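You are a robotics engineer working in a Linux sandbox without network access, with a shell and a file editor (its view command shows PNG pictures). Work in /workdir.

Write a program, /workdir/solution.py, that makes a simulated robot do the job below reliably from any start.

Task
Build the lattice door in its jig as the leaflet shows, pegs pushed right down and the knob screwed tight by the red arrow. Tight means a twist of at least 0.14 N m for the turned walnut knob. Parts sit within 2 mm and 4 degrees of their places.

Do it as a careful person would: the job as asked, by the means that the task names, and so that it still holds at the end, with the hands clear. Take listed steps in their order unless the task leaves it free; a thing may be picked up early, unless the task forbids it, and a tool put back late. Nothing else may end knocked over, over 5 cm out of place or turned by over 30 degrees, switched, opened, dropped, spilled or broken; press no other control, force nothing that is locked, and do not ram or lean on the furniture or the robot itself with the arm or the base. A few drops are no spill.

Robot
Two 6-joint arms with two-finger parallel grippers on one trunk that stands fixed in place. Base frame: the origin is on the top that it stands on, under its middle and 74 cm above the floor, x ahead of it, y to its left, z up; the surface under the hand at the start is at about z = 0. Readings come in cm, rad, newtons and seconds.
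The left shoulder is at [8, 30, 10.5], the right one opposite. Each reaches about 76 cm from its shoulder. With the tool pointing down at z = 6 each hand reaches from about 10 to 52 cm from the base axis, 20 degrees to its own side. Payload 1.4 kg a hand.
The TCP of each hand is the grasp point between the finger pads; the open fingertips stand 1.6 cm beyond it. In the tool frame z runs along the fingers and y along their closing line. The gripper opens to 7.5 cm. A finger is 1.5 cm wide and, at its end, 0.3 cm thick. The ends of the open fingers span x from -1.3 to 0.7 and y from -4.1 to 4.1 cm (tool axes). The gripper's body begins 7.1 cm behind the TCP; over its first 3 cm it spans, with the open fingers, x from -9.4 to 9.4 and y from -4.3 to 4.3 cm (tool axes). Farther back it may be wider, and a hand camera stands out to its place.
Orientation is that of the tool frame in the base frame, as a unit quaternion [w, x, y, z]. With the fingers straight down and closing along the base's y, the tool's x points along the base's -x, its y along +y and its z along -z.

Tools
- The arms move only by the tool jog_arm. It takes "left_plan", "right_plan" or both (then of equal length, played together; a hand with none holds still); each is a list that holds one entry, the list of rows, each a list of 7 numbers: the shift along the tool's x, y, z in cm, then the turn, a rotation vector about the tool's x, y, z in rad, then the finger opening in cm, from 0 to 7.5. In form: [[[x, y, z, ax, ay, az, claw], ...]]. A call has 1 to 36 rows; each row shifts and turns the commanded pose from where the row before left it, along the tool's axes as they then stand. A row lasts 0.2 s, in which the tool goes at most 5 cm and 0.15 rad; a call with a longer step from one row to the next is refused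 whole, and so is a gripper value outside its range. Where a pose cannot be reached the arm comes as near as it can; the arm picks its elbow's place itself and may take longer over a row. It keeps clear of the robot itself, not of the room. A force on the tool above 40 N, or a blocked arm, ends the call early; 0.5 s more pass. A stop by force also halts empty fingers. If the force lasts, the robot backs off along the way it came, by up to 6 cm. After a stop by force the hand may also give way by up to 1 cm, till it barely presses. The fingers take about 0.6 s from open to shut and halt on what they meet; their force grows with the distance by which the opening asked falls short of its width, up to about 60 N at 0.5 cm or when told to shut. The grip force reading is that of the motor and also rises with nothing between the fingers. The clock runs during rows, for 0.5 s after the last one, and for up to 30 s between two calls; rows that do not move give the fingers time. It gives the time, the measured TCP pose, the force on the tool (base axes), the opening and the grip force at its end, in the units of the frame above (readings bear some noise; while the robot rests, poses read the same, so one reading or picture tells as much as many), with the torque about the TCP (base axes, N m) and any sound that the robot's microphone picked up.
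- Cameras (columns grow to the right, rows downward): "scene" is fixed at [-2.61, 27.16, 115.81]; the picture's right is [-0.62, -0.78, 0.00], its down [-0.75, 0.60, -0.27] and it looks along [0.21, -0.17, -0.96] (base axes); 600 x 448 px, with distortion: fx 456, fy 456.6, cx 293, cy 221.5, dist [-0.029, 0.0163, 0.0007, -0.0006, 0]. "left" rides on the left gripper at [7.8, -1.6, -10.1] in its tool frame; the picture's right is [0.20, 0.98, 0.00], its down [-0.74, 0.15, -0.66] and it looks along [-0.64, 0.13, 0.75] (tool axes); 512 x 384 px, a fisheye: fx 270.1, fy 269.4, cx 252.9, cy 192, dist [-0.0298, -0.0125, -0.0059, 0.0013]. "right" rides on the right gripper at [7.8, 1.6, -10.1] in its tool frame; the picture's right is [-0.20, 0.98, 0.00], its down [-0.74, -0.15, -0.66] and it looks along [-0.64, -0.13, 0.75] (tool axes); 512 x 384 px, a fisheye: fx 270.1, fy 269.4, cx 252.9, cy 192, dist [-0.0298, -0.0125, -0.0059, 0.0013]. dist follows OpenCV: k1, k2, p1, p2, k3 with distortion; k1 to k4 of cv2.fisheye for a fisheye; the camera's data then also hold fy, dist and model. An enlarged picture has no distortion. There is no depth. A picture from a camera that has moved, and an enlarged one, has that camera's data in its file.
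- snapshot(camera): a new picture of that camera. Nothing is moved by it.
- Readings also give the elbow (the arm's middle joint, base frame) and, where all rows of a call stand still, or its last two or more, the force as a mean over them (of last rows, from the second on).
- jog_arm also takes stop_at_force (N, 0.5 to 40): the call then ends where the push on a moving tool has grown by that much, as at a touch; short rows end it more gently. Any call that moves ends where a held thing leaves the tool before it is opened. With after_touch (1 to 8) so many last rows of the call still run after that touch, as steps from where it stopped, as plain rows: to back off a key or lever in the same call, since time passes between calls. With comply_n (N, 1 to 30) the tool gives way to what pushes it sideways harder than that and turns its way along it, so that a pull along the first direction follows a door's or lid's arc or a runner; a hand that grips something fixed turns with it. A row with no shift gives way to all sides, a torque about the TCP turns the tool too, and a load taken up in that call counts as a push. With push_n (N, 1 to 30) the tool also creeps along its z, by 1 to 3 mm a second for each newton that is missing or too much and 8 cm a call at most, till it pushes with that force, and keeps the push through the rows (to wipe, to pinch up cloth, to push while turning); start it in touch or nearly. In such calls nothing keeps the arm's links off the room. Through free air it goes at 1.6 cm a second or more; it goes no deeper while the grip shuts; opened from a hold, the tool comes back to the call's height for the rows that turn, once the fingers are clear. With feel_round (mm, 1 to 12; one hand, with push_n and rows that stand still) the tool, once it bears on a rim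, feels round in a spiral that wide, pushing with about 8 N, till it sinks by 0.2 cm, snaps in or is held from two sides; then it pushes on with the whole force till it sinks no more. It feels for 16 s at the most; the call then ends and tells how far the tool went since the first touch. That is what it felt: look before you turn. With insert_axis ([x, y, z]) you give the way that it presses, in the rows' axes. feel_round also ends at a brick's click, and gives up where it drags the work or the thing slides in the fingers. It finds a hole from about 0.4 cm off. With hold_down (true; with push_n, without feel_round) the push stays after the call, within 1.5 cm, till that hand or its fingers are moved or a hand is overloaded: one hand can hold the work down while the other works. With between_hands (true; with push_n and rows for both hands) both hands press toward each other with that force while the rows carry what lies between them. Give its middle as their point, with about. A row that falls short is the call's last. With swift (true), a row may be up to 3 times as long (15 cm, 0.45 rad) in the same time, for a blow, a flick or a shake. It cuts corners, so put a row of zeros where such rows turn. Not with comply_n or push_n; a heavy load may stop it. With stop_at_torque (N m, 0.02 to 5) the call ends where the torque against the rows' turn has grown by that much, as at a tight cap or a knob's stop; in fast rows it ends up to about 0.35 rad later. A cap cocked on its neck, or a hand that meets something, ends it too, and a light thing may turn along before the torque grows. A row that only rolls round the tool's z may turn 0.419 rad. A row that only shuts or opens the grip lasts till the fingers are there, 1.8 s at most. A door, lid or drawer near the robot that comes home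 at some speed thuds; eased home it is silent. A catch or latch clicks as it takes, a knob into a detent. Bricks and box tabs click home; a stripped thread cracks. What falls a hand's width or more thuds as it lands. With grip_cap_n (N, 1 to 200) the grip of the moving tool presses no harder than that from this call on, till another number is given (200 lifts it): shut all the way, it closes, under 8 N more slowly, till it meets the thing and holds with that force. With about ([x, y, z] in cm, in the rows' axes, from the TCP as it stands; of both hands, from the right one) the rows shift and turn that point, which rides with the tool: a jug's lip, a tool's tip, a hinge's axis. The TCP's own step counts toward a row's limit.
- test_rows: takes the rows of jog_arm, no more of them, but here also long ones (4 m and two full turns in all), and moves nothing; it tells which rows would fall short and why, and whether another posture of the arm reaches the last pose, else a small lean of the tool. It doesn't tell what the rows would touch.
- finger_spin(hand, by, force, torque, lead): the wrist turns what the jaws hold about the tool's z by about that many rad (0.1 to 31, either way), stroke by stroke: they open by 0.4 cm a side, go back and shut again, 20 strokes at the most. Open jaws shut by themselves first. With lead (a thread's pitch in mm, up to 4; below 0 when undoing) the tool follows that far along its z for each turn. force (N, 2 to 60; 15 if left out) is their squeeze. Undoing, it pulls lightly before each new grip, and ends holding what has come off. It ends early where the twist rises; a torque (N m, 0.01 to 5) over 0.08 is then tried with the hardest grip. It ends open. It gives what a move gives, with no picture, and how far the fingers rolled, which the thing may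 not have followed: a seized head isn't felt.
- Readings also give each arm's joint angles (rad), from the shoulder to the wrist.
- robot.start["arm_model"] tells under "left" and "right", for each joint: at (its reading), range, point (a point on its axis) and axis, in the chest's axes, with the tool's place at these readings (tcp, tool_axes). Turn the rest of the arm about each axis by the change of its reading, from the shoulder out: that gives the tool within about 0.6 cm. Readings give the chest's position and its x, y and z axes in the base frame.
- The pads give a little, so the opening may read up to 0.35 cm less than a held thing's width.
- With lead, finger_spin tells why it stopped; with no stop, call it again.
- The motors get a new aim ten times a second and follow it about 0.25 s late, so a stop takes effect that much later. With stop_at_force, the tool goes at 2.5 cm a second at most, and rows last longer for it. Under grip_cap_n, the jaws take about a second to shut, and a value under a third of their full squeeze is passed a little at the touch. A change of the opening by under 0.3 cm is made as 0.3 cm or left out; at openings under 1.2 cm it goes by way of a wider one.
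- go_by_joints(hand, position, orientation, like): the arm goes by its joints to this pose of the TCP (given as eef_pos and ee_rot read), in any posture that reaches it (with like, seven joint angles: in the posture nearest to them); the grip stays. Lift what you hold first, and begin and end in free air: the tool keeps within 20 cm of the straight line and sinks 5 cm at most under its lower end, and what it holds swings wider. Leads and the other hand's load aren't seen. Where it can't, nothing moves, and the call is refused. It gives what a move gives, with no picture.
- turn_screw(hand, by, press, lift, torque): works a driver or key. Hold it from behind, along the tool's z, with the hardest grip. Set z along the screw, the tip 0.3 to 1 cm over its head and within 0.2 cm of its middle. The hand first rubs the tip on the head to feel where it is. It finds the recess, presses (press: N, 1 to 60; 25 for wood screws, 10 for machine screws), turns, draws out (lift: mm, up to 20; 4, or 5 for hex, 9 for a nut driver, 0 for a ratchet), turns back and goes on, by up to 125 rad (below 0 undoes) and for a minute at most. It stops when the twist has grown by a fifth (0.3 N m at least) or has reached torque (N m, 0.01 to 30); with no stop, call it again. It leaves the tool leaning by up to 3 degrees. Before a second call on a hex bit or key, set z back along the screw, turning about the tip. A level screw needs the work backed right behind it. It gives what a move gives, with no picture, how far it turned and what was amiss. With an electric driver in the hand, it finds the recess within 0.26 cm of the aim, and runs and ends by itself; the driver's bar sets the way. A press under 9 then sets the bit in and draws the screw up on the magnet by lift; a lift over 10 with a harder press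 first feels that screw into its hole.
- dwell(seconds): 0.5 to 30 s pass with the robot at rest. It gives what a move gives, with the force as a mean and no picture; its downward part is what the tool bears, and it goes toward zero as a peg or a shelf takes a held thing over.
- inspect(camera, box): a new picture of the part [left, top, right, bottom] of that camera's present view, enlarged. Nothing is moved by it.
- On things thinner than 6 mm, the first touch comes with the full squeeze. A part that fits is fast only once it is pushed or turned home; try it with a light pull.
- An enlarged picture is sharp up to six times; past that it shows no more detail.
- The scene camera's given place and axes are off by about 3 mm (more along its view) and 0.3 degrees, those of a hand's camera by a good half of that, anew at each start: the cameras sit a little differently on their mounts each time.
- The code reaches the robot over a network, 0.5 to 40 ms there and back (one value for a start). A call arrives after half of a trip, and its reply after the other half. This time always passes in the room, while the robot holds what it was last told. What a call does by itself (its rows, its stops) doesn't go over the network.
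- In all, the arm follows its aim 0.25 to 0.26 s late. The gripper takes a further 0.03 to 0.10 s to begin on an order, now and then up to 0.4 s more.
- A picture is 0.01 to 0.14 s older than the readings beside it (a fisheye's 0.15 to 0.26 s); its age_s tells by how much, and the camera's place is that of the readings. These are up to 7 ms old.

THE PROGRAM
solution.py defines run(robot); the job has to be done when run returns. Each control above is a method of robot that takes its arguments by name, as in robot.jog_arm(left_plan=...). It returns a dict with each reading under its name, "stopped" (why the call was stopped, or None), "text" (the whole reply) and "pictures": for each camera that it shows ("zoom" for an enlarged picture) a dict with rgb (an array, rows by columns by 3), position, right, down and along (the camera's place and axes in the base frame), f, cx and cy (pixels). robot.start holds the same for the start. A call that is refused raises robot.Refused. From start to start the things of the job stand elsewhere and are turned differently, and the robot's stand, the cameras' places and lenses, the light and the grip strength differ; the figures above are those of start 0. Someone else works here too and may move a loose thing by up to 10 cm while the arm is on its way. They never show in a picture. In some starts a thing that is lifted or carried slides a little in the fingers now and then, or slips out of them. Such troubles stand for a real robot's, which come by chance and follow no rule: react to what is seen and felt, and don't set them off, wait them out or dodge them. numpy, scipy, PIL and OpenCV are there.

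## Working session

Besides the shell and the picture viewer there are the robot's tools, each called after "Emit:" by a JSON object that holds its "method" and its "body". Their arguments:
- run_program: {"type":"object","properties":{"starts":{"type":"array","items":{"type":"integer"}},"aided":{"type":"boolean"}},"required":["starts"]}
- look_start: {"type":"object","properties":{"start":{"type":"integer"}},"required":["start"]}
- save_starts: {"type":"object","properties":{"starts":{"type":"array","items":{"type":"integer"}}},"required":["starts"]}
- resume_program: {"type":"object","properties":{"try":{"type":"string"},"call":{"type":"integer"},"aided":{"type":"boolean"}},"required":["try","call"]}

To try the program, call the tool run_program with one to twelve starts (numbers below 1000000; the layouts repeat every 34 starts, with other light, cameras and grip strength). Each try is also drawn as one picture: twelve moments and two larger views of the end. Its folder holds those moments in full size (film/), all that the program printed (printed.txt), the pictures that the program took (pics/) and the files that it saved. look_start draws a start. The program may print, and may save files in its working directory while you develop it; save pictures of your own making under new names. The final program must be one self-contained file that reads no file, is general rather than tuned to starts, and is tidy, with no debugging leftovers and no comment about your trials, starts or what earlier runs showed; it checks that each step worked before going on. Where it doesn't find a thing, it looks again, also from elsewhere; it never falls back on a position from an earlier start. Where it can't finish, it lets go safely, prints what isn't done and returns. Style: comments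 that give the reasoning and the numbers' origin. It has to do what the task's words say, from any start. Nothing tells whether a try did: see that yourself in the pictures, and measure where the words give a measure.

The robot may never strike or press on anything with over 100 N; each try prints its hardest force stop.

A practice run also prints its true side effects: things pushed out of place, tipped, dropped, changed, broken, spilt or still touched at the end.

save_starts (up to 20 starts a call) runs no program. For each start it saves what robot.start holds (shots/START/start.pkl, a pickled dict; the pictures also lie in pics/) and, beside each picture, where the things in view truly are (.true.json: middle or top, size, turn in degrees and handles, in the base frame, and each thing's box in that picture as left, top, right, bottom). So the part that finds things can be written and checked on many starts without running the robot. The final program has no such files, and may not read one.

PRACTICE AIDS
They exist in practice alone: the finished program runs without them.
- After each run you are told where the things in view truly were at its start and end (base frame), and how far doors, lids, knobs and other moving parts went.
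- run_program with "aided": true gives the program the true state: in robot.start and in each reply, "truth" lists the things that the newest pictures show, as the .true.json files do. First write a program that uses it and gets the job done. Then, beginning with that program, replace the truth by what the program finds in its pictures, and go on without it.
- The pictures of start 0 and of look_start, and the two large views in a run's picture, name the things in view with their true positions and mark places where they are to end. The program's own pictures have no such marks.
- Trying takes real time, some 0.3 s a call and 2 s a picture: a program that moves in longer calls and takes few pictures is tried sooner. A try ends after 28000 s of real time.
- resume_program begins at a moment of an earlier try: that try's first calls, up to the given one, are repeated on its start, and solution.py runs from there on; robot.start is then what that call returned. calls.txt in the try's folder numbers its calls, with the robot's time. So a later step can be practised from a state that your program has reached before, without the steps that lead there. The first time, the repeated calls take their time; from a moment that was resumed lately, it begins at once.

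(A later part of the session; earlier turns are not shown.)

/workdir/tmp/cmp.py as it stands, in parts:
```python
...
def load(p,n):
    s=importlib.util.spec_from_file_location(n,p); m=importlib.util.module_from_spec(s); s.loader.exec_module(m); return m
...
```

Emit:
{"method": "run_program", "body": {"starts": [70,71,73,75,76,77,78,81,82,84,85,86]}}

```text
start 70: the program ran to its end; ended at 2074 s after 3594 calls; force stops 0; side effects: none; picture: runs/052_start70/film.png
truly, at the start (base frame, cm): studded cherry stile middle [26.9, 41.5, 1.2], turned -4.0 degrees; cherry door rail middle [30.6, 53.1, 0.8], turned 180.0 degrees; plain cherry stile middle [33.8, 48.1, 0.8], turned -1.0 degrees; cherry door rail middle [29.8, 69.8, 0.8], turned -137.0 degrees; long lattice bar middle [49.1, -21.8, 0.6], turned 75.0 degrees; long lattice bar middle [33.5, -0.5, 1.5], turned 0.0 degrees; short lattice bar middle [33.5, -3.5, 1.5], turned 0.0 degrees; short lattice bar middle [31.2, -10.3, 1.5], turned -169.0 degrees; short lattice bar middle [12.0, 13.3, 0.6], turned 178.0 degrees; pointed walnut brace middle [33.7, -16.6, 1.5], turned 52.0 degrees; walnut peg middle [23.0, -20.1, 2.3], turned 28.0 degrees; pointed walnut brace middle [32.8, -26.7, 0.6], turned -173.0 degrees; walnut peg middle [35.8, -21.5, 2.3], turned -90.0 degrees; pointed walnut brace middle [55.4, -5.3, 0.6], turned -132.0 degrees; walnut peg middle [28.6, -29.6, 1.4], turned -136.0 degrees; pointed walnut brace middle [20.2, -5.4, 1.1], turned -1.0 degrees
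truly, at the end (base frame, cm): studded cherry stile middle [25.5, 22.0, 2.4], turned -90.0 degrees; cherry door rail middle [34.0, 10.9, 2.0], turned 0.0 degrees; plain cherry stile middle [42.6, 21.9, 2.0], turned 90.0 degrees; cherry door rail middle [34.1, 33.0, 2.0], turned 180.0 degrees; long lattice bar middle [36.5, 22.0, 2.2], turned 90.0 degrees; long lattice bar middle [31.5, 22.0, 2.2], turned -90.0 degrees; short lattice bar middle [34.0, 17.0, 2.2], turned 0.0 degrees; short lattice bar middle [34.0, 27.0, 2.2], turned 0.0 degrees; short lattice bar middle [34.0, 22.0, 2.2], turned 180.0 degrees; pointed walnut brace middle [39.0, 14.5, 2.2], turned -135.0 degrees; walnut peg middle [42.6, 10.9, 2.6], turned 56.0 degrees; pointed walnut brace middle [29.0, 29.5, 2.2], turned 45.0 degrees; walnut peg middle [25.5, 33.1, 2.6], turned 56.0 degrees; pointed walnut brace middle [39.1, 29.5, 2.2], turned -45.0 degrees; walnut peg middle [25.4, 11.0, 2.6], turned 33.0 degrees; pointed walnut brace middle [29.1, 14.5, 2.2], turned -45.0 degrees
Setback at 471 s: the left arm was stopped: stopped in row 1 (left hand): the held thing left the tool; the commanded pose is now the measured one.
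The knob is down and took a twist of 0.23 N m.
The door is built.

start 71: the program ran to its end; ended at 1995 s after 3673 calls; force stops 0; side effects: none; picture: runs/052_start71/film.png
truly, at the start (base frame, cm): studded cherry stile middle [32.0, 32.6, 1.2], turned 173.0 degrees; cherry door rail middle [20.0, 40.0, 0.8], turned -9.0 degrees; plain cherry stile middle [22.5, 58.7, 0.8], turned 15.0 degrees; cherry door rail middle [26.0, 47.8, 0.8], turned 13.0 degrees; long lattice bar middle [19.0, -4.2, 0.6], turned 2.0 degrees; long lattice bar middle [33.5, -10.5, 1.5], turned 0.0 degrees; short lattice bar middle [46.5, -35.5, 0.3], turned -85.0 degrees; short lattice bar middle [33.5, -16.5, 1.5], turned 0.0 degrees; short lattice bar middle [60.1, -15.3, 0.6], turned -5.0 degrees; pointed walnut brace middle [56.5, -21.7, 0.6], turned 54.0 degrees; walnut peg middle [29.2, -30.5, 1.3], turned 86.0 degrees; pointed walnut brace middle [12.6, -16.6, 0.6], turned -39.0 degrees; walnut peg middle [33.6, -29.3, 2.3], turned 105.0 degrees; pointed walnut brace middle [11.9, 9.7, 0.6], turned 20.0 degrees; walnut peg middle [39.1, -31.5, 2.3], turned -90.0 degrees; pointed walnut brace middle [33.1, -8.0, 1.5], turned -167.0 degrees
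truly, at the end (base frame, cm): studded cherry stile middle [25.5, 12.1, 2.4], turned -90.0 degrees; cherry door rail middle [34.0, 0.9, 2.0], turned 0.0 degrees; plain cherry stile middle [42.6, 11.9, 2.0], turned 90.0 degrees; cherry door rail middle [34.1, 23.1, 2.0], turned 180.0 degrees; long lattice bar middle [31.5, 12.0, 2.2], turned 90.0 degrees; long lattice bar middle [36.5, 12.0, 2.2], turned -90.0 degrees; short lattice bar middle [34.0, 17.0, 2.2], turned -1.0 degrees; short lattice bar middle [34.0, 12.0, 2.2], turned 180.0 degrees; short lattice bar middle [34.0, 7.0, 2.2], turned 180.0 degrees; pointed walnut brace middle [39.0, 19.4, 2.2], turned 134.0 degrees; walnut peg middle [42.6, 23.0, 2.6], turned 102.0 degrees; pointed walnut brace middle [39.0, 4.5, 2.2], turned 44.0 degrees; walnut peg middle [25.4, 1.0, 2.6], turned 169.0 degrees; pointed walnut brace middle [29.1, 19.5, 2.2], turned -135.0 degrees; walnut peg middle [25.5, 23.1, 2.6], turned 56.0 degrees; pointed walnut brace middle [29.0, 4.5, 2.2], turned -45.0 degrees
The knob is down and took a twist of 0.23 N m.
The door is built.

start 73: the program ran to its end; ended at 2032 s after 3205 calls; force stops 0; side effects: none; picture: runs/052_start73/film.png
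truly, at the start (base frame, cm): studded cherry stile middle [35.3, 43.3, 1.2], turned 0.0 degrees; cherry door rail middle [35.9, 53.4, 0.8], turned 2.0 degrees; plain cherry stile middle [34.5, 47.5, 0.8], turned 0.0 degrees; cherry door rail middle [19.0, 62.4, 0.8], turned -6.0 degrees; long lattice bar middle [16.8, 26.3, 0.6], turned 88.0 degrees; long lattice bar middle [33.5, -0.5, 1.5], turned 0.0 degrees; short lattice bar middle [47.6, -26.0, 0.6], turned 4.0 degrees; short lattice bar middle [33.5, -6.5, 1.5], turned 0.0 degrees; short lattice bar middle [48.7, 5.2, 0.6], turned -97.0 degrees; pointed walnut brace middle [32.7, 6.2, 0.6], turned 178.0 degrees; walnut peg middle [32.5, -21.5, 2.3], turned -90.0 degrees; pointed walnut brace middle [47.2, -20.3, 0.2], turned -125.0 degrees; walnut peg middle [35.0, -16.1, 2.3], turned 127.0 degrees; pointed walnut brace middle [13.8, -13.0, 0.6], turned 131.0 degrees; walnut peg middle [34.0, -29.7, 1.4], turned -47.0 degrees; pointed walnut brace middle [24.4, -31.6, 0.6], turned 13.0 degrees
truly, at the end (base frame, cm): studded cherry stile middle [25.5, 22.0, 2.4], turned -90.0 degrees; cherry door rail middle [34.0, 10.9, 2.0], turned 0.0 degrees; plain cherry stile middle [42.6, 21.9, 2.0], turned 90.0 degrees; cherry door rail middle [34.1, 33.1, 2.0], turned 180.0 degrees; long lattice bar middle [31.5, 22.0, 2.2], turned 90.0 degrees; long lattice bar middle [36.5, 22.0, 2.2], turned -90.0 degrees; short lattice bar middle [34.0, 17.0, 2.2], turned 180.0 degrees; short lattice bar middle [34.0, 22.0, 2.2], turned 0.0 degrees; short lattice bar middle [34.0, 27.0, 2.2], turned 180.0 degrees; pointed walnut brace middle [39.1, 29.5, 2.2], turned 135.0 degrees; pointed walnut brace middle [39.1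, 14.5, 2.2], turned 44.0 degrees; walnut peg middle [42.6, 10.9, 2.6], turned -34.0 degrees; pointed walnut brace middle [29.0, 14.5, 2.2], turned 135.0 degrees; walnut peg middle [25.4, 11.0, 2.6], turned 124.0 degrees; pointed walnut brace middle [29.1, 29.5, 2.2], turned -135.0 degrees; walnut peg middle [42.6, 33.0, 2.6], turned 101.0 degrees
Setback at 488 s: the rail is not where it was.
The knob is down and took a twist of 0.25 N m.
The door is built.

start 75: the program ran to its end; ended at 1906 s after 2860 calls; force stops 0; side effects: none; picture: runs/052_start75/film.png
truly, at the start (base frame, cm): studded cherry stile middle [33.9, 31.0, 1.2], turned 0.0 degrees; cherry door rail middle [33.7, 43.2, 0.8], turned -176.0 degrees; plain cherry stile middle [33.4, 38.2, 0.8], turned 0.0 degrees; cherry door rail middle [22.4, 55.3, 0.8], turned 45.0 degrees; long lattice bar middle [35.4, -6.6, 1.5], turned 0.0 degrees; long lattice bar middle [35.4, -9.6, 1.5], turned 0.0 degrees; short lattice bar middle [10.5, -10.5, 0.6], turned -111.0 degrees; short lattice bar middle [47.2, -15.9, 1.4], turned 176.0 degrees; short lattice bar middle [51.3, -18.6, 1.2], turned -1.0 degrees; pointed walnut brace middle [30.2, -42.6, 0.6], turned -72.0 degrees; walnut peg middle [34.5, -30.6, 2.3], turned -90.0 degrees; pointed walnut brace middle [14.2, 2.6, 0.6], turned 164.0 degrees; walnut peg middle [37.8, -30.6, 2.3], turned -90.0 degrees; pointed walnut brace middle [22.1, -32.9, 1.1], turned 25.0 degrees; walnut peg middle [41.1, -30.6, 2.3], turned -90.0 degrees; pointed walnut brace middle [19.1, -39.0, 0.6], turned 119.0 degrees
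truly, at the end (base frame, cm): studded cherry stile middle [25.5, 12.0, 2.4], turned -90.0 degrees; cherry door rail middle [34.1, 23.0, 2.0], turned 180.0 degrees; plain cherry stile middle [42.6, 11.9, 2.0], turned 90.0 degrees; cherry door rail middle [34.0, 0.9, 2.0], turned 0.0 degrees; long lattice bar middle [36.5, 12.0, 2.2], turned -90.0 degrees; long lattice bar middle [31.5, 12.0, 2.2], turned -90.0 degrees; short lattice bar middle [34.0, 12.0, 2.2], turned 0.0 degrees; short lattice bar middle [34.0, 17.0, 2.2], turned 0.0 degrees; short lattice bar middle [34.0, 7.0, 2.2], turned 0.0 degrees; pointed walnut brace middle [29.1, 19.5, 2.2], turned -135.0 degrees; walnut peg middle [42.6, 23.0, 2.6], turned 34.0 degrees; pointed walnut brace middle [29.1, 4.5, 2.2], turned 135.0 degrees; walnut peg middle [42.6, 0.9, 2.6], turned 56.0 degrees; pointed walnut brace middle [39.0, 4.5, 2.2], turned -135.0 degrees; walnut peg middle [25.5, 23.1, 2.6], turned 11.0 degrees; pointed walnut brace middle [39.0, 19.5, 2.2], turned -45.0 degrees
Setback at 886 s: the long bar is not where it was.
The knob is down and took a twist of 0.28 N m.
The door is built.

start 76: the program ran to its end; ended at 2064 s after 3881 calls; force stops 0; side effects: none; picture: runs/052_start76/film.png
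truly, at the start (base frame, cm): studded cherry stile middle [24.4, 31.6, 1.2], turned 4.0 degrees; cherry door rail middle [26.9, 43.9, 0.8], turned -175.0 degrees; plain cherry stile middle [35.7, 38.1, 0.8], turned 1.0 degrees; cherry door rail middle [28.6, 59.6, 0.8], turned 180.0 degrees; long lattice bar middle [26.6, -3.5, 0.6], turned 1.0 degrees; long lattice bar middle [33.5, -10.5, 1.5], turned 0.0 degrees; short lattice bar middle [33.5, -13.5, 1.5], turned 0.0 degrees; short lattice bar middle [29.2, -21.7, 1.5], turned 180.0 degrees; short lattice bar middle [33.5, -19.5, 1.5], turned 0.0 degrees; pointed walnut brace middle [53.8, -28.0, 0.6], turned 40.0 degrees; walnut peg middle [27.0, -34.4, 0.4], turned -174.0 degrees; pointed walnut brace middle [37.8, -37.4, 0.2], turned 3.0 degrees; walnut peg middle [35.8, -31.5, 2.3], turned -90.0 degrees; pointed walnut brace middle [16.2, -10.8, 0.6], turned 165.0 degrees; walnut peg middle [38.8, -34.4, 0.4], turned 172.0 degrees; pointed walnut brace middle [56.3, -7.0, 0.6], turned -145.0 degrees
truly, at the end (base frame, cm): studded cherry stile middle [25.5, 12.1, 2.4], turned -90.0 degrees; cherry door rail middle [34.0, 0.9, 2.0], turned 0.0 degrees; plain cherry stile middle [42.6, 11.9, 2.0], turned 90.0 degrees; cherry door rail middle [34.1, 23.0, 2.0], turned 180.0 degrees; long lattice bar middle [36.5, 11.9, 2.2], turned 90.0 degrees; long lattice bar middle [31.5, 12.0, 2.2], turned -90.0 degrees; short lattice bar middle [34.0, 12.0, 2.2], turned 180.0 degrees; short lattice bar middle [34.0, 7.0, 2.2], turned 0.0 degrees; short lattice bar middle [34.0, 17.0, 2.2], turned 180.0 degrees; pointed walnut brace middle [29.1, 19.5, 2.2], turned -135.0 degrees; walnut peg middle [42.6, 0.9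, 2.6], turned 79.0 degrees; pointed walnut brace middle [39.0, 19.5, 2.2], turned 135.0 degrees; walnut peg middle [25.4, 1.0, 2.6], turned -12.0 degrees; pointed walnut brace middle [29.1, 4.5, 2.2], turned 135.0 degrees; walnut peg middle [42.6, 23.0, 2.6], turned 167.0 degrees; pointed walnut brace middle [39.1, 4.5, 2.2], turned 44.0 degrees
Setback at 995 s: the fingers met something beside the long bar.
The knob is down and took a twist of 0.24 N m.
The door is built.

start 77: the program ran to its end; ended at 1982 s after 3270 calls; force stops 0; side effects: none; picture: runs/052_start77/film.png
truly, at the start (base frame, cm): studded cherry stile middle [20.5, -0.5, 1.2], turned -3.0 degrees; cherry door rail middle [33.5, 9.1, 0.8], turned 150.0 degrees; plain cherry stile middle [35.1, 30.9, 0.8], turned 180.0 degrees; cherry door rail middle [37.3, 21.9, 0.8], turned -7.0 degrees; long lattice bar middle [22.9, -33.9, 0.6], turned -179.0 degrees; long lattice bar middle [33.5, -40.5, 1.5], turned 0.0 degrees; short lattice bar middle [57.3, -45.3, 0.6], turned -129.0 degrees; short lattice bar middle [33.5, -46.5, 1.5], turned 0.0 degrees; short lattice bar middle [33.5, -49.5, 1.5], turned 0.0 degrees; pointed walnut brace middle [57.5, -65.0, 0.6], turned 30.0 degrees; walnut peg middle [36.0, -71.6, 1.4], turned 146.0 degrees; pointed walnut brace middle [25.8, -67.3, 0.6], turned -174.0 degrees; walnut peg middle [34.7, -64.4, 0.4], turned 180.0 degrees; pointed walnut brace middle [14.4, -40.9, 0.6], turned -18.0 degrees; walnut peg middle [38.4, -59.7, 2.3], turned 49.0 degrees; pointed walnut brace middle [17.1, -47.1, 0.6], turned -121.0 degrees
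truly, at the end (base frame, cm): studded cherry stile middle [25.5, -18.1, 2.4], turned -90.0 degrees; cherry door rail middle [34.1, -7.0, 2.0], turned 180.0 degrees; plain cherry stile middle [42.6, -18.1, 2.0], turned 90.0 degrees; cherry door rail middle [34.0, -29.1, 2.0], turned 0.0 degrees; long lattice bar middle [36.5, -18.0, 2.2], turned -90.0 degrees; long lattice bar middle [31.5, -18.0, 2.2], turned 90.0 degrees; short lattice bar middle [34.0, -13.1, 2.2], turned 0.0 degrees; short lattice bar middle [34.0, -23.0, 2.2], turned 0.0 degrees; short lattice bar middle [34.0, -18.0, 2.2], turned 0.0 degrees; pointed walnut brace middle [39.0, -10.6, 2.2], turned -45.0 degrees; walnut peg middle [42.6, -29.1, 2.6], turned -169.0 degrees; pointed walnut brace middle [29.1, -10.5, 2.2], turned -135.0 degrees; walnut peg middle [42.6, -7.0, 2.6], turned 33.0 degrees; pointed walnut brace middle [39.0, -25.5, 2.2], turned 45.0 degrees; walnut peg middle [25.4, -29.1, 2.6], turned -11.0 degrees; pointed walnut brace middle [29.0, -25.5, 2.2], turned -45.0 degrees
The knob is down and took a twist of 0.24 N m.
The door is built.

start 78: the program ran to its end; ended at 2148 s after 3925 calls; force stops 0; side effects: none; picture: runs/052_start78/film.png
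truly, at the start (base frame, cm): studded cherry stile middle [32.4, 31.4, 1.2], turned 4.0 degrees; cherry door rail middle [33.3, 44.5, 0.8], turned 172.0 degrees; plain cherry stile middle [26.6, 38.3, 0.8], turned 3.0 degrees; cherry door rail middle [42.4, 57.9, 0.8], turned -31.0 degrees; long lattice bar middle [22.3, -41.2, 0.6], turned 142.0 degrees; long lattice bar middle [13.4, 7.8, 0.6], turned -80.0 degrees; short lattice bar middle [53.4, -25.9, 0.6], turned 70.0 degrees; short lattice bar middle [33.5, -16.5, 1.5], turned 0.0 degrees; short lattice bar middle [48.1, -31.6, 0.6], turned -93.0 degrees; pointed walnut brace middle [20.4, -31.4, 0.8], turned -6.0 degrees; walnut peg middle [31.6, -22.6, 2.3], turned 93.0 degrees; pointed walnut brace middle [36.3, -4.2, 0.6], turned 17.0 degrees; walnut peg middle [33.7, -37.5, 1.4], turned 40.0 degrees; pointed walnut brace middle [49.7, -6.2, 0.6], turned 17.0 degrees; walnut peg middle [42.2, -29.1, 2.3], turned -133.0 degrees; pointed walnut brace middle [3.3, -8.5, 0.6], turned 8.0 degrees
truly, at the end (base frame, cm): studded cherry stile middle [25.5, 12.0, 2.4], turned -90.0 degrees; cherry door rail middle [34.1, 23.1, 2.0], turned 180.0 degrees; plain cherry stile middle [42.6, 11.9, 2.0], turned 90.0 degrees; cherry door rail middle [34.0, 0.9, 2.0], turned 0.0 degrees; long lattice bar middle [36.5, 12.0, 2.2], turned -90.0 degrees; long lattice bar middle [31.5, 12.0, 2.2], turned -90.0 degrees; short lattice bar middle [34.0, 12.0, 2.2], turned 0.0 degrees; short lattice bar middle [34.0, 17.0, 2.2], turned 180.0 degrees; short lattice bar middle [34.0, 7.0, 2.2], turned 180.0 degrees; pointed walnut brace middle [39.0, 19.4, 2.2], turned 135.0 degrees; walnut peg middle [42.6, 0.9, 2.6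], turned -124.0 degrees; pointed walnut brace middle [39.0, 4.5, 2.2], turned 45.0 degrees; walnut peg middle [25.5, 23.1, 2.6], turned -147.0 degrees; pointed walnut brace middle [29.1, 4.5, 2.2], turned 134.0 degrees; walnut peg middle [25.4, 1.0, 2.6], turned -79.0 degrees; pointed walnut brace middle [29.1, 19.5, 2.2], turned -135.0 degrees
Setback at 526 s: the plain stile is not where it was.
Setback at 1359 s: the right arm was stopped: stopped in row 15 (right hand): the held thing left the tool; the commanded pose is now the measured one.
The knob is down and took a twist of 0.25 N m.
The door is built.

start 81: the program ran to its end; ended at 1870 s after 3278 calls; force stops 0; side effects: none; picture: runs/052_start81/film.png
truly, at the start (base frame, cm): studded cherry stile middle [40.0, 40.6, 1.2], turned 7.0 degrees; cherry door rail middle [13.9, 63.1, 0.8], turned 85.0 degrees; plain cherry stile middle [37.4, 49.4, 0.8], turned -2.0 degrees; cherry door rail middle [41.5, 65.6, 0.8], turned -153.0 degrees; long lattice bar middle [15.6, 7.8, 0.6], turned 162.0 degrees; long lattice bar middle [17.8, 31.3, 0.6], turned 80.0 degrees; short lattice bar middle [12.1, -6.0, 0.6], turned -142.0 degrees; short lattice bar middle [33.5, -6.5, 1.5], turned 0.0 degrees; short lattice bar middle [33.5, -9.5, 1.5], turned 0.0 degrees; pointed walnut brace middle [43.5, -3.2, 1.5], turned -152.0 degrees; walnut peg middle [34.4, -24.7, 1.4], turned 148.0 degrees; pointed walnut brace middle [52.0, -7.7, 0.6], turned -168.0 degrees; walnut peg middle [38.0, -19.5, 2.3], turned 56.0 degrees; pointed walnut brace middle [40.6, -27.9, 0.6], turned -1.0 degrees; walnut peg middle [44.4, -21.2, 2.3], turned -124.0 degrees; pointed walnut brace middle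 [30.7, -32.5, 0.6], turned 31.0 degrees
truly, at the end (base frame, cm): studded cherry stile middle [25.5, 22.0, 2.4], turned -90.0 degrees; cherry door rail middle [34.0, 10.9, 2.0], turned 0.0 degrees; plain cherry stile middle [42.6, 21.9, 2.0], turned 90.0 degrees; cherry door rail middle [34.1, 33.1, 2.0], turned 180.0 degrees; long lattice bar middle [31.5, 22.0, 2.2], turned 90.0 degrees; long lattice bar middle [36.5, 21.9, 2.2], turned -90.0 degrees; short lattice bar middle [34.0, 22.0, 2.2], turned 0.0 degrees; short lattice bar middle [34.0, 17.0, 2.2], turned 0.0 degrees; short lattice bar middle [34.0, 27.0, 2.2], turned 0.0 degrees; pointed walnut brace middle [29.1, 14.5, 2.2], turned -45.0 degrees; walnut peg middle [42.6, 10.9, 2.6], turned -124.0 degrees; pointed walnut brace middle [39.1, 29.4, 2.2], turned -45.0 degrees; pointed walnut brace middle [29.1, 29.5, 2.2], turned -135.0 degrees; walnut peg middle [25.4, 10.9, 2.6], turned 11.0 degrees; pointed walnut brace middle [39.1, 14.5, 2.2], turned -135.0 degrees; walnut peg middle [42.6, 33.0, 2.6], turned 11.0 degrees
The knob is down and took a twist of 0.22 N m.
The door is built.

start 82: the program ran to its end; ended at 2355 s after 3639 calls; force stops 0; side effects: none; picture: runs/052_start82/film.png
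truly, at the start (base frame, cm): studded cherry stile middle [33.8, 37.0, 1.2], turned 3.0 degrees; cherry door rail middle [32.5, 48.3, 0.8], turned -180.0 degrees; plain cherry stile middle [37.5, 43.4, 0.8], turned -3.0 degrees; cherry door rail middle [34.3, 61.3, 0.8], turned 148.0 degrees; long lattice bar middle [41.1, -0.2, 0.6], turned 172.0 degrees; long lattice bar middle [21.4, -19.5, 0.3], turned -90.0 degrees; short lattice bar middle [33.5, -8.5, 1.5], turned 0.0 degrees; short lattice bar middle [33.5, -11.5, 1.5], turned 0.0 degrees; short lattice bar middle [57.6, -18.2, 0.6], turned -70.0 degrees; pointed walnut brace middle [8.0, -8.5, 0.6], turned 10.0 degrees; walnut peg middle [41.9, -33.2, 1.4], turned 33.0 degrees; pointed walnut brace middle [13.1, -31.6, 0.6], turned 105.0 degrees; walnut peg middle [31.6, -31.2, 1.4], turned -78.0 degrees; pointed walnut brace middle [37.8, -15.7, 1.5], turned -37.0 degrees; walnut peg middle [48.3, -25.7, 1.4], turned -168.0 degrees; pointed walnut brace middle [43.5, -11.6, 1.5], turned 85.0 degrees
truly, at the end (base frame, cm): studded cherry stile middle [25.5, 17.0, 2.4], turned -90.0 degrees; cherry door rail middle [34.1, 28.0, 2.0], turned 180.0 degrees; plain cherry stile middle [42.6, 16.9, 2.0], turned 90.0 degrees; cherry door rail middle [34.0, 5.9, 2.0], turned 0.0 degrees; long lattice bar middle [31.5, 17.0, 2.2], turned -90.0 degrees; long lattice bar middle [36.5, 16.9, 2.2], turned 90.0 degrees; short lattice bar middle [34.0, 17.0, 2.2], turned 0.0 degrees; short lattice bar middle [34.1, 12.0, 2.2], turned 180.0 degrees; short lattice bar middle [34.0, 22.0, 2.2], turned 180.0 degrees; pointed walnut brace middle [29.1, 9.5, 2.2], turned -45.0 degrees; walnut peg middle [25.4, 6.0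, 2.6], turned 169.0 degrees; pointed walnut brace middle [39.1, 24.4, 2.2], turned 135.0 degrees; walnut peg middle [42.6, 28.0, 2.6], turned 56.0 degrees; pointed walnut brace middle [29.1, 24.5, 2.2], turned -135.0 degrees; walnut peg middle [42.6, 5.9, 2.6], turned -101.0 degrees; pointed walnut brace middle [39.0, 9.5, 2.2], turned -135.0 degrees
Setback at 686 s: the rail is not where it was.
Setback at 1454 s: the fingers met something beside the short bar.
The knob is down and took a twist of 0.23 N m.
The door is built.

start 84: the program ran to its end; ended at 1926 s after 2874 calls; force stops 0; side effects: none; picture: runs/052_start84/film.png
truly, at the start (base frame, cm): studded cherry stile middle [35.3, 0.9, 1.2], turned 173.0 degrees; cherry door rail middle [27.4, 12.6, 0.8], turned 174.0 degrees; plain cherry stile middle [35.1, 7.1, 0.8], turned -1.0 degrees; cherry door rail middle [45.1, 25.3, 0.8], turned -34.0 degrees; long lattice bar middle [48.3, -18.0, 0.3], turned -88.0 degrees; long lattice bar middle [33.5, -40.5, 1.5], turned 0.0 degrees; short lattice bar middle [64.5, -56.6, 0.6], turned -170.0 degrees; short lattice bar middle [17.0, -62.2, 1.1], turned -7.0 degrees; short lattice bar middle [33.5, -49.5, 1.5], turned 0.0 degrees; pointed walnut brace middle [14.0, -13.5, 0.6], turned -4.0 degrees; walnut peg middle [21.9, -66.9, 1.4], turned -112.0 degrees; pointed walnut brace middle [14.6, -23.5, 0.6], turned 44.0 degrees; walnut peg middle [35.8, -61.5, 2.3], turned -90.0 degrees; pointed walnut brace middle [49.5, -36.4, 0.6], turned -55.0 degrees; walnut peg middle [39.1, -61.5, 2.3], turned -90.0 degrees; pointed walnut brace middle [23.4, -71.6, 0.6], turned -47.0 degrees
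truly, at the end (base frame, cm): studded cherry stile middle [25.5, -18.1, 2.4], turned -90.0 degrees; cherry door rail middle [34.0, -29.1, 2.0], turned 0.0 degrees; plain cherry stile middle [42.6, -18.1, 2.0], turned 90.0 degrees; cherry door rail middle [34.1, -7.0, 2.0], turned 180.0 degrees; long lattice bar middle [36.5, -18.1, 2.2], turned 90.0 degrees; long lattice bar middle [31.5, -18.0, 2.2], turned 90.0 degrees; short lattice bar middle [34.0, -13.1, 2.2], turned 180.0 degrees; short lattice bar middle [34.0, -23.1, 2.2], turned 0.0 degrees; short lattice bar middle [34.0, -18.1, 2.2], turned 0.0 degrees; pointed walnut brace middle [29.0, -25.5, 2.2], turned -45.0 degrees; pointed walnut brace middle [39.0, -10.6, 2.2], turned 135.0 degrees; walnut peg middle [25.4, -29.1, 2.6], turned -124.0 degrees; pointed walnut brace middle [39.0, -25.5, 2.2], turned 45.0 degrees; walnut peg middle [42.6, -29.1, 2.6], turned -56.0 degrees; pointed walnut brace middle [29.1, -10.5, 2.2], turned 45.0 degrees; walnut peg middle [42.6, -7.0, 2.6], turned -34.0 degrees
Setback at 1021 s: the long bar is not where it was.
The knob is down and took a twist of 0.23 N m.
The door is built.

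start 85: the program ran to its end; ended at 3778 s after 4740 calls; force stops 0; side effects: none; picture: runs/052_start85/film.png
truly, at the start (base frame, cm): studded cherry stile middle [26.7, 40.7, 1.2], turned -1.0 degrees; cherry door rail middle [35.5, 54.1, 0.8], turned -178.0 degrees; plain cherry stile middle [32.4, 48.5, 0.8], turned 2.0 degrees; cherry door rail middle [21.9, 71.1, 0.8], turned 80.0 degrees; long lattice bar middle [33.5, 2.5, 1.5], turned 0.0 degrees; long lattice bar middle [33.5, -0.5, 1.5], turned 0.0 degrees; short lattice bar middle [33.5, -3.5, 1.5], turned 0.0 degrees; short lattice bar middle [15.8, -4.4, 0.6], turned 114.0 degrees; short lattice bar middle [33.5, -9.5, 1.5], turned 0.0 degrees; pointed walnut brace middle [20.0, -21.1, 1.1], turned 179.0 degrees; walnut peg middle [24.8, -25.6, 1.4], turned 72.0 degrees; pointed walnut brace middle [55.0, -20.7, 0.6], turned 109.0 degrees; walnut peg middle [41.5, -28.1, 1.4], turned 154.0 degrees; pointed walnut brace middle [43.8, -5.1, 1.5], turned 106.0 degrees; walnut peg middle [39.1, -21.5, 2.3], turned -90.0 degrees; pointed walnut brace middle [55.6, -5.1, 0.6], turned -38.0 degrees
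truly, at the end (base frame, cm): studded cherry stile middle [25.4, 22.1, 2.4], turned -90.0 degrees; cherry door rail middle [34.0, 33.1, 2.0], turned 180.0 degrees; plain cherry stile middle [42.6, 21.9, 2.0], turned 90.0 degrees; cherry door rail middle [34.0, 10.9, 2.0], turned 0.0 degrees; long lattice bar middle [36.5, 22.0, 2.2], turned -90.0 degrees; long lattice bar middle [31.5, 22.0, 2.2], turned -90.0 degrees; short lattice bar middle [34.0, 17.0, 2.2], turned 0.0 degrees; short lattice bar middle [34.0, 22.0, 2.2], turned 180.0 degrees; short lattice bar middle [34.0, 27.0, 2.2], turned 0.0 degrees; pointed walnut brace middle [28.9, 29.6, 2.2], turned 45.0 degrees; walnut peg middle [25.4, 11.0, 2.6], turned 11.0 degrees; pointed walnut brace middle [39.0, 14.5, 2.2], turned -136.0 degrees; walnut peg middle [42.6, 10.9, 2.6], turned -79.0 degrees; pointed walnut brace middle [28.9, 14.5, 2.2], turned 134.0 degrees; walnut peg middle [42.6, 33.0, 2.6], turned 168.0 degrees; pointed walnut brace middle [38.9, 29.4, 2.2], turned -45.0 degrees
Setback at 797 s: the right arm was stopped: stopped in row 6 (right hand): the held thing left the tool; the commanded pose is now the measured one.
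Setback at 1784 s: no knob was to be had.
Setback at 1873 s: no knob was to be had.
Setback at 1977 s: no knob was to be had.
Setback at 2093 s: no knob was to be had.
Setback at 2203 s: no knob was to be had.
Setback at 2306 s: no knob was to be had.
Setback at 2413 s: no knob was to be had.
Setback at 2518 s: no knob was to be had.
Setback at 2602 s: no knob was to be had.
Setback at 2715 s: no knob was to be had.
Setback at 2816 s: no knob was to be had.
Setback at 2922 s: no knob was to be had.
Setback at 3039 s: no knob was to be had.
Setback at 3142 s: no knob was to be had.
Setback at 3239 s: no knob was to be had.
Setback at 3344 s: no knob was to be had.
Setback at 3446 s: no knob was to be had.
Setback at 3564 s: no knob was to be had.
Setback at 3670 s: no knob was to be had.
Setback at 3772 s: no knob was to be had.
Stopped, as no knob was to be had. Not fitted: 1 x knob

start 86: the program ran to its end; ended at 2029 s after 3236 calls; force stops 0; side effects: none; picture: runs/052_start86/film.png
truly, at the start (base frame, cm): studded cherry stile middle [37.2, 41.6, 1.2], turned -1.0 degrees; cherry door rail middle [34.2, 54.2, 0.8], turned 176.0 degrees; plain cherry stile middle [33.2, 48.5, 0.8], turned -1.0 degrees; cherry door rail middle [44.6, 65.8, 0.8], turned 146.0 degrees; long lattice bar middle [33.5, 2.5, 1.5], turned 0.0 degrees; long lattice bar middle [50.6, 2.7, 0.6], turned 85.0 degrees; short lattice bar middle [38.4, -7.6, 1.5], turned -83.0 degrees; short lattice bar middle [22.4, -9.5, 1.5], turned -86.0 degrees; short lattice bar middle [9.2, 12.3, 0.6], turned -145.0 degrees; pointed walnut brace middle [21.2, -23.1, 0.2], turned 86.0 degrees; walnut peg middle [32.5, -21.5, 2.3], turned -90.0 degrees; pointed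 walnut brace middle [10.0, -7.4, 0.6], turned -120.0 degrees; walnut peg middle [45.4, -29.0, 1.4], turned -159.0 degrees; pointed walnut brace middle [51.1, -16.0, 0.6], turned 7.0 degrees; walnut peg middle [39.1, -21.5, 2.3], turned -90.0 degrees; pointed walnut brace middle [25.5, -13.4, 1.5], turned 76.0 degrees
truly, at the end (base frame, cm): studded cherry stile middle [25.5, 21.9, 2.4], turned -90.0 degrees; cherry door rail middle [34.0, 10.9, 2.0], turned 0.0 degrees; plain cherry stile middle [42.6, 21.9, 2.0], turned 90.0 degrees; cherry door rail middle [34.1, 33.0, 2.0], turned 180.0 degrees; long lattice bar middle [31.5, 22.0, 2.2], turned -90.0 degrees; long lattice bar middle [36.5, 22.0, 2.2], turned -90.0 degrees; short lattice bar middle [34.0, 26.9, 2.2], turned 180.0 degrees; short lattice bar middle [34.0, 17.0, 2.2], turned 0.0 degrees; short lattice bar middle [34.0, 22.0, 2.2], turned 0.0 degrees; pointed walnut brace middle [39.0, 29.4, 2.2], turned 135.0 degrees; walnut peg middle [25.4, 10.9, 2.6], turned -146.0 degrees; pointed walnut brace middle [29.0, 14.5, 2.2], turned -44.0 degrees; walnut peg middle [42.6, 10.9, 2.6], turned 11.0 degrees; pointed walnut brace middle [39.0, 14.5, 2.2], turned -135.0 degrees; pointed walnut brace middle [29.0, 29.5, 2.2], turned -135.0 degrees; walnut peg middle [42.6, 33.0, 2.6], turned -146.0 degrees
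The knob is down and took a twist of 0.24 N m.
The door is built.
```

```bash
cd /workdir; ls runs/052_start85/film; ls shots | tr '\n' ' '; python3 - <<'E'
import json,glob
for s in (17,51,85):
    for f in glob.glob(f'/workdir/shots/{s}/**/*scene*.true.json',recursive=True):
        d=json.load(open(f)); 
        for t in (d if isinstance(d,list) else d.get('things',d)):
            if 'knob' in str(t.get('name')) or 'peg' in str(t.get('name')): print(s,t)
E
grep -n "knob" runs/045_start51/log.txt | head -12 | cut -c1-260
```

```text
00_0s.png
01_82s.png
02_182s.png
03_371s.png
04_714s.png
05_983s.png
06_1216s.png
07_1663s.png
08_2274s.png
09_2799s.png
10_3269s.png
11_3778s.png
0 1 10 11 12 13 14 15 16 17 18 19 2 20 21 22 23 24 25 26 27 28 29 3 30 31 32 33 4 5 6 7 8 9 17 {'name': 'walnut peg', 'centre': [24.8, -25.6, 1.4], 'size': [0.8, 0.8, 2.8], 'yaw': 72.0, 'tilt': 0, 'foot_top_z': [0.0, 2.8]}
17 {'name': 'walnut peg', 'centre': [41.5, -28.1, 1.4], 'size': [0.8, 0.8, 2.8], 'yaw': 154.0, 'tilt': 0, 'foot_top_z': [0.0, 2.8]}
17 {'name': 'walnut peg', 'centre': [39.1, -21.5, 2.3], 'size': [0.8, 0.8, 2.8], 'yaw': -90.0, 'tilt': 0, 'foot_top_z': [0.9, 3.7], 'box': [443, 319, 449, 325]}
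30: 107 id [ 17.878 -16.628   0.6  ] 2 [('knob', '+z', 632, (386, 325, 0.4, 0.2)), ('knob', '+z', 629, (331, 384, 0.4, 0.2)), ('knob', '+z', 627, (325, 386, 0.4, 0.2)), ('knob', '+z', 625, (326, 383, 0.4, 0.2))] []
718:1355 CHECKPOINT 2964 knob
719:1357 CARRY knob left cost 0.0 +z [ 18.112 -15.551   1.25 ] None  spare 2.0  
742:1400   knob 0.61 72 [-0.001 -0.006  0.562] arm [-0.1   -0.137 -0.037]
744:1411   knob 0.58 82 [0.002 0.014 0.471] arm [-0.003  0.094 -0.041]
746:1421   knob 0.59 82 [-0.001  0.008  0.419] arm [-0.008  0.047 -0.035]
748:1431   knob 0.58 81 [0.031 0.002 0.362] arm [-0.005  0.075 -0.013]
750:1440   knob 0.58 82 [0.04  0.011 0.283] arm [-0.002  0.053 -0.001]
752:1451   knob 0.57 81 [0.046 0.005 0.231] arm [ 0.     0.089 -0.016]
754:1461   knob 0.60 82 [ 0.023 -0.001  0.176] arm [ 0.014  0.09  -0.008]
756:1472   knob 0.60 82 [0.023 0.011 0.064] arm [ 0.008  0.061 -0.002]
774:1493   knob 0.58 82 [0.01  0.    0.041] arm [-0.013  0.02  -0.003]
```

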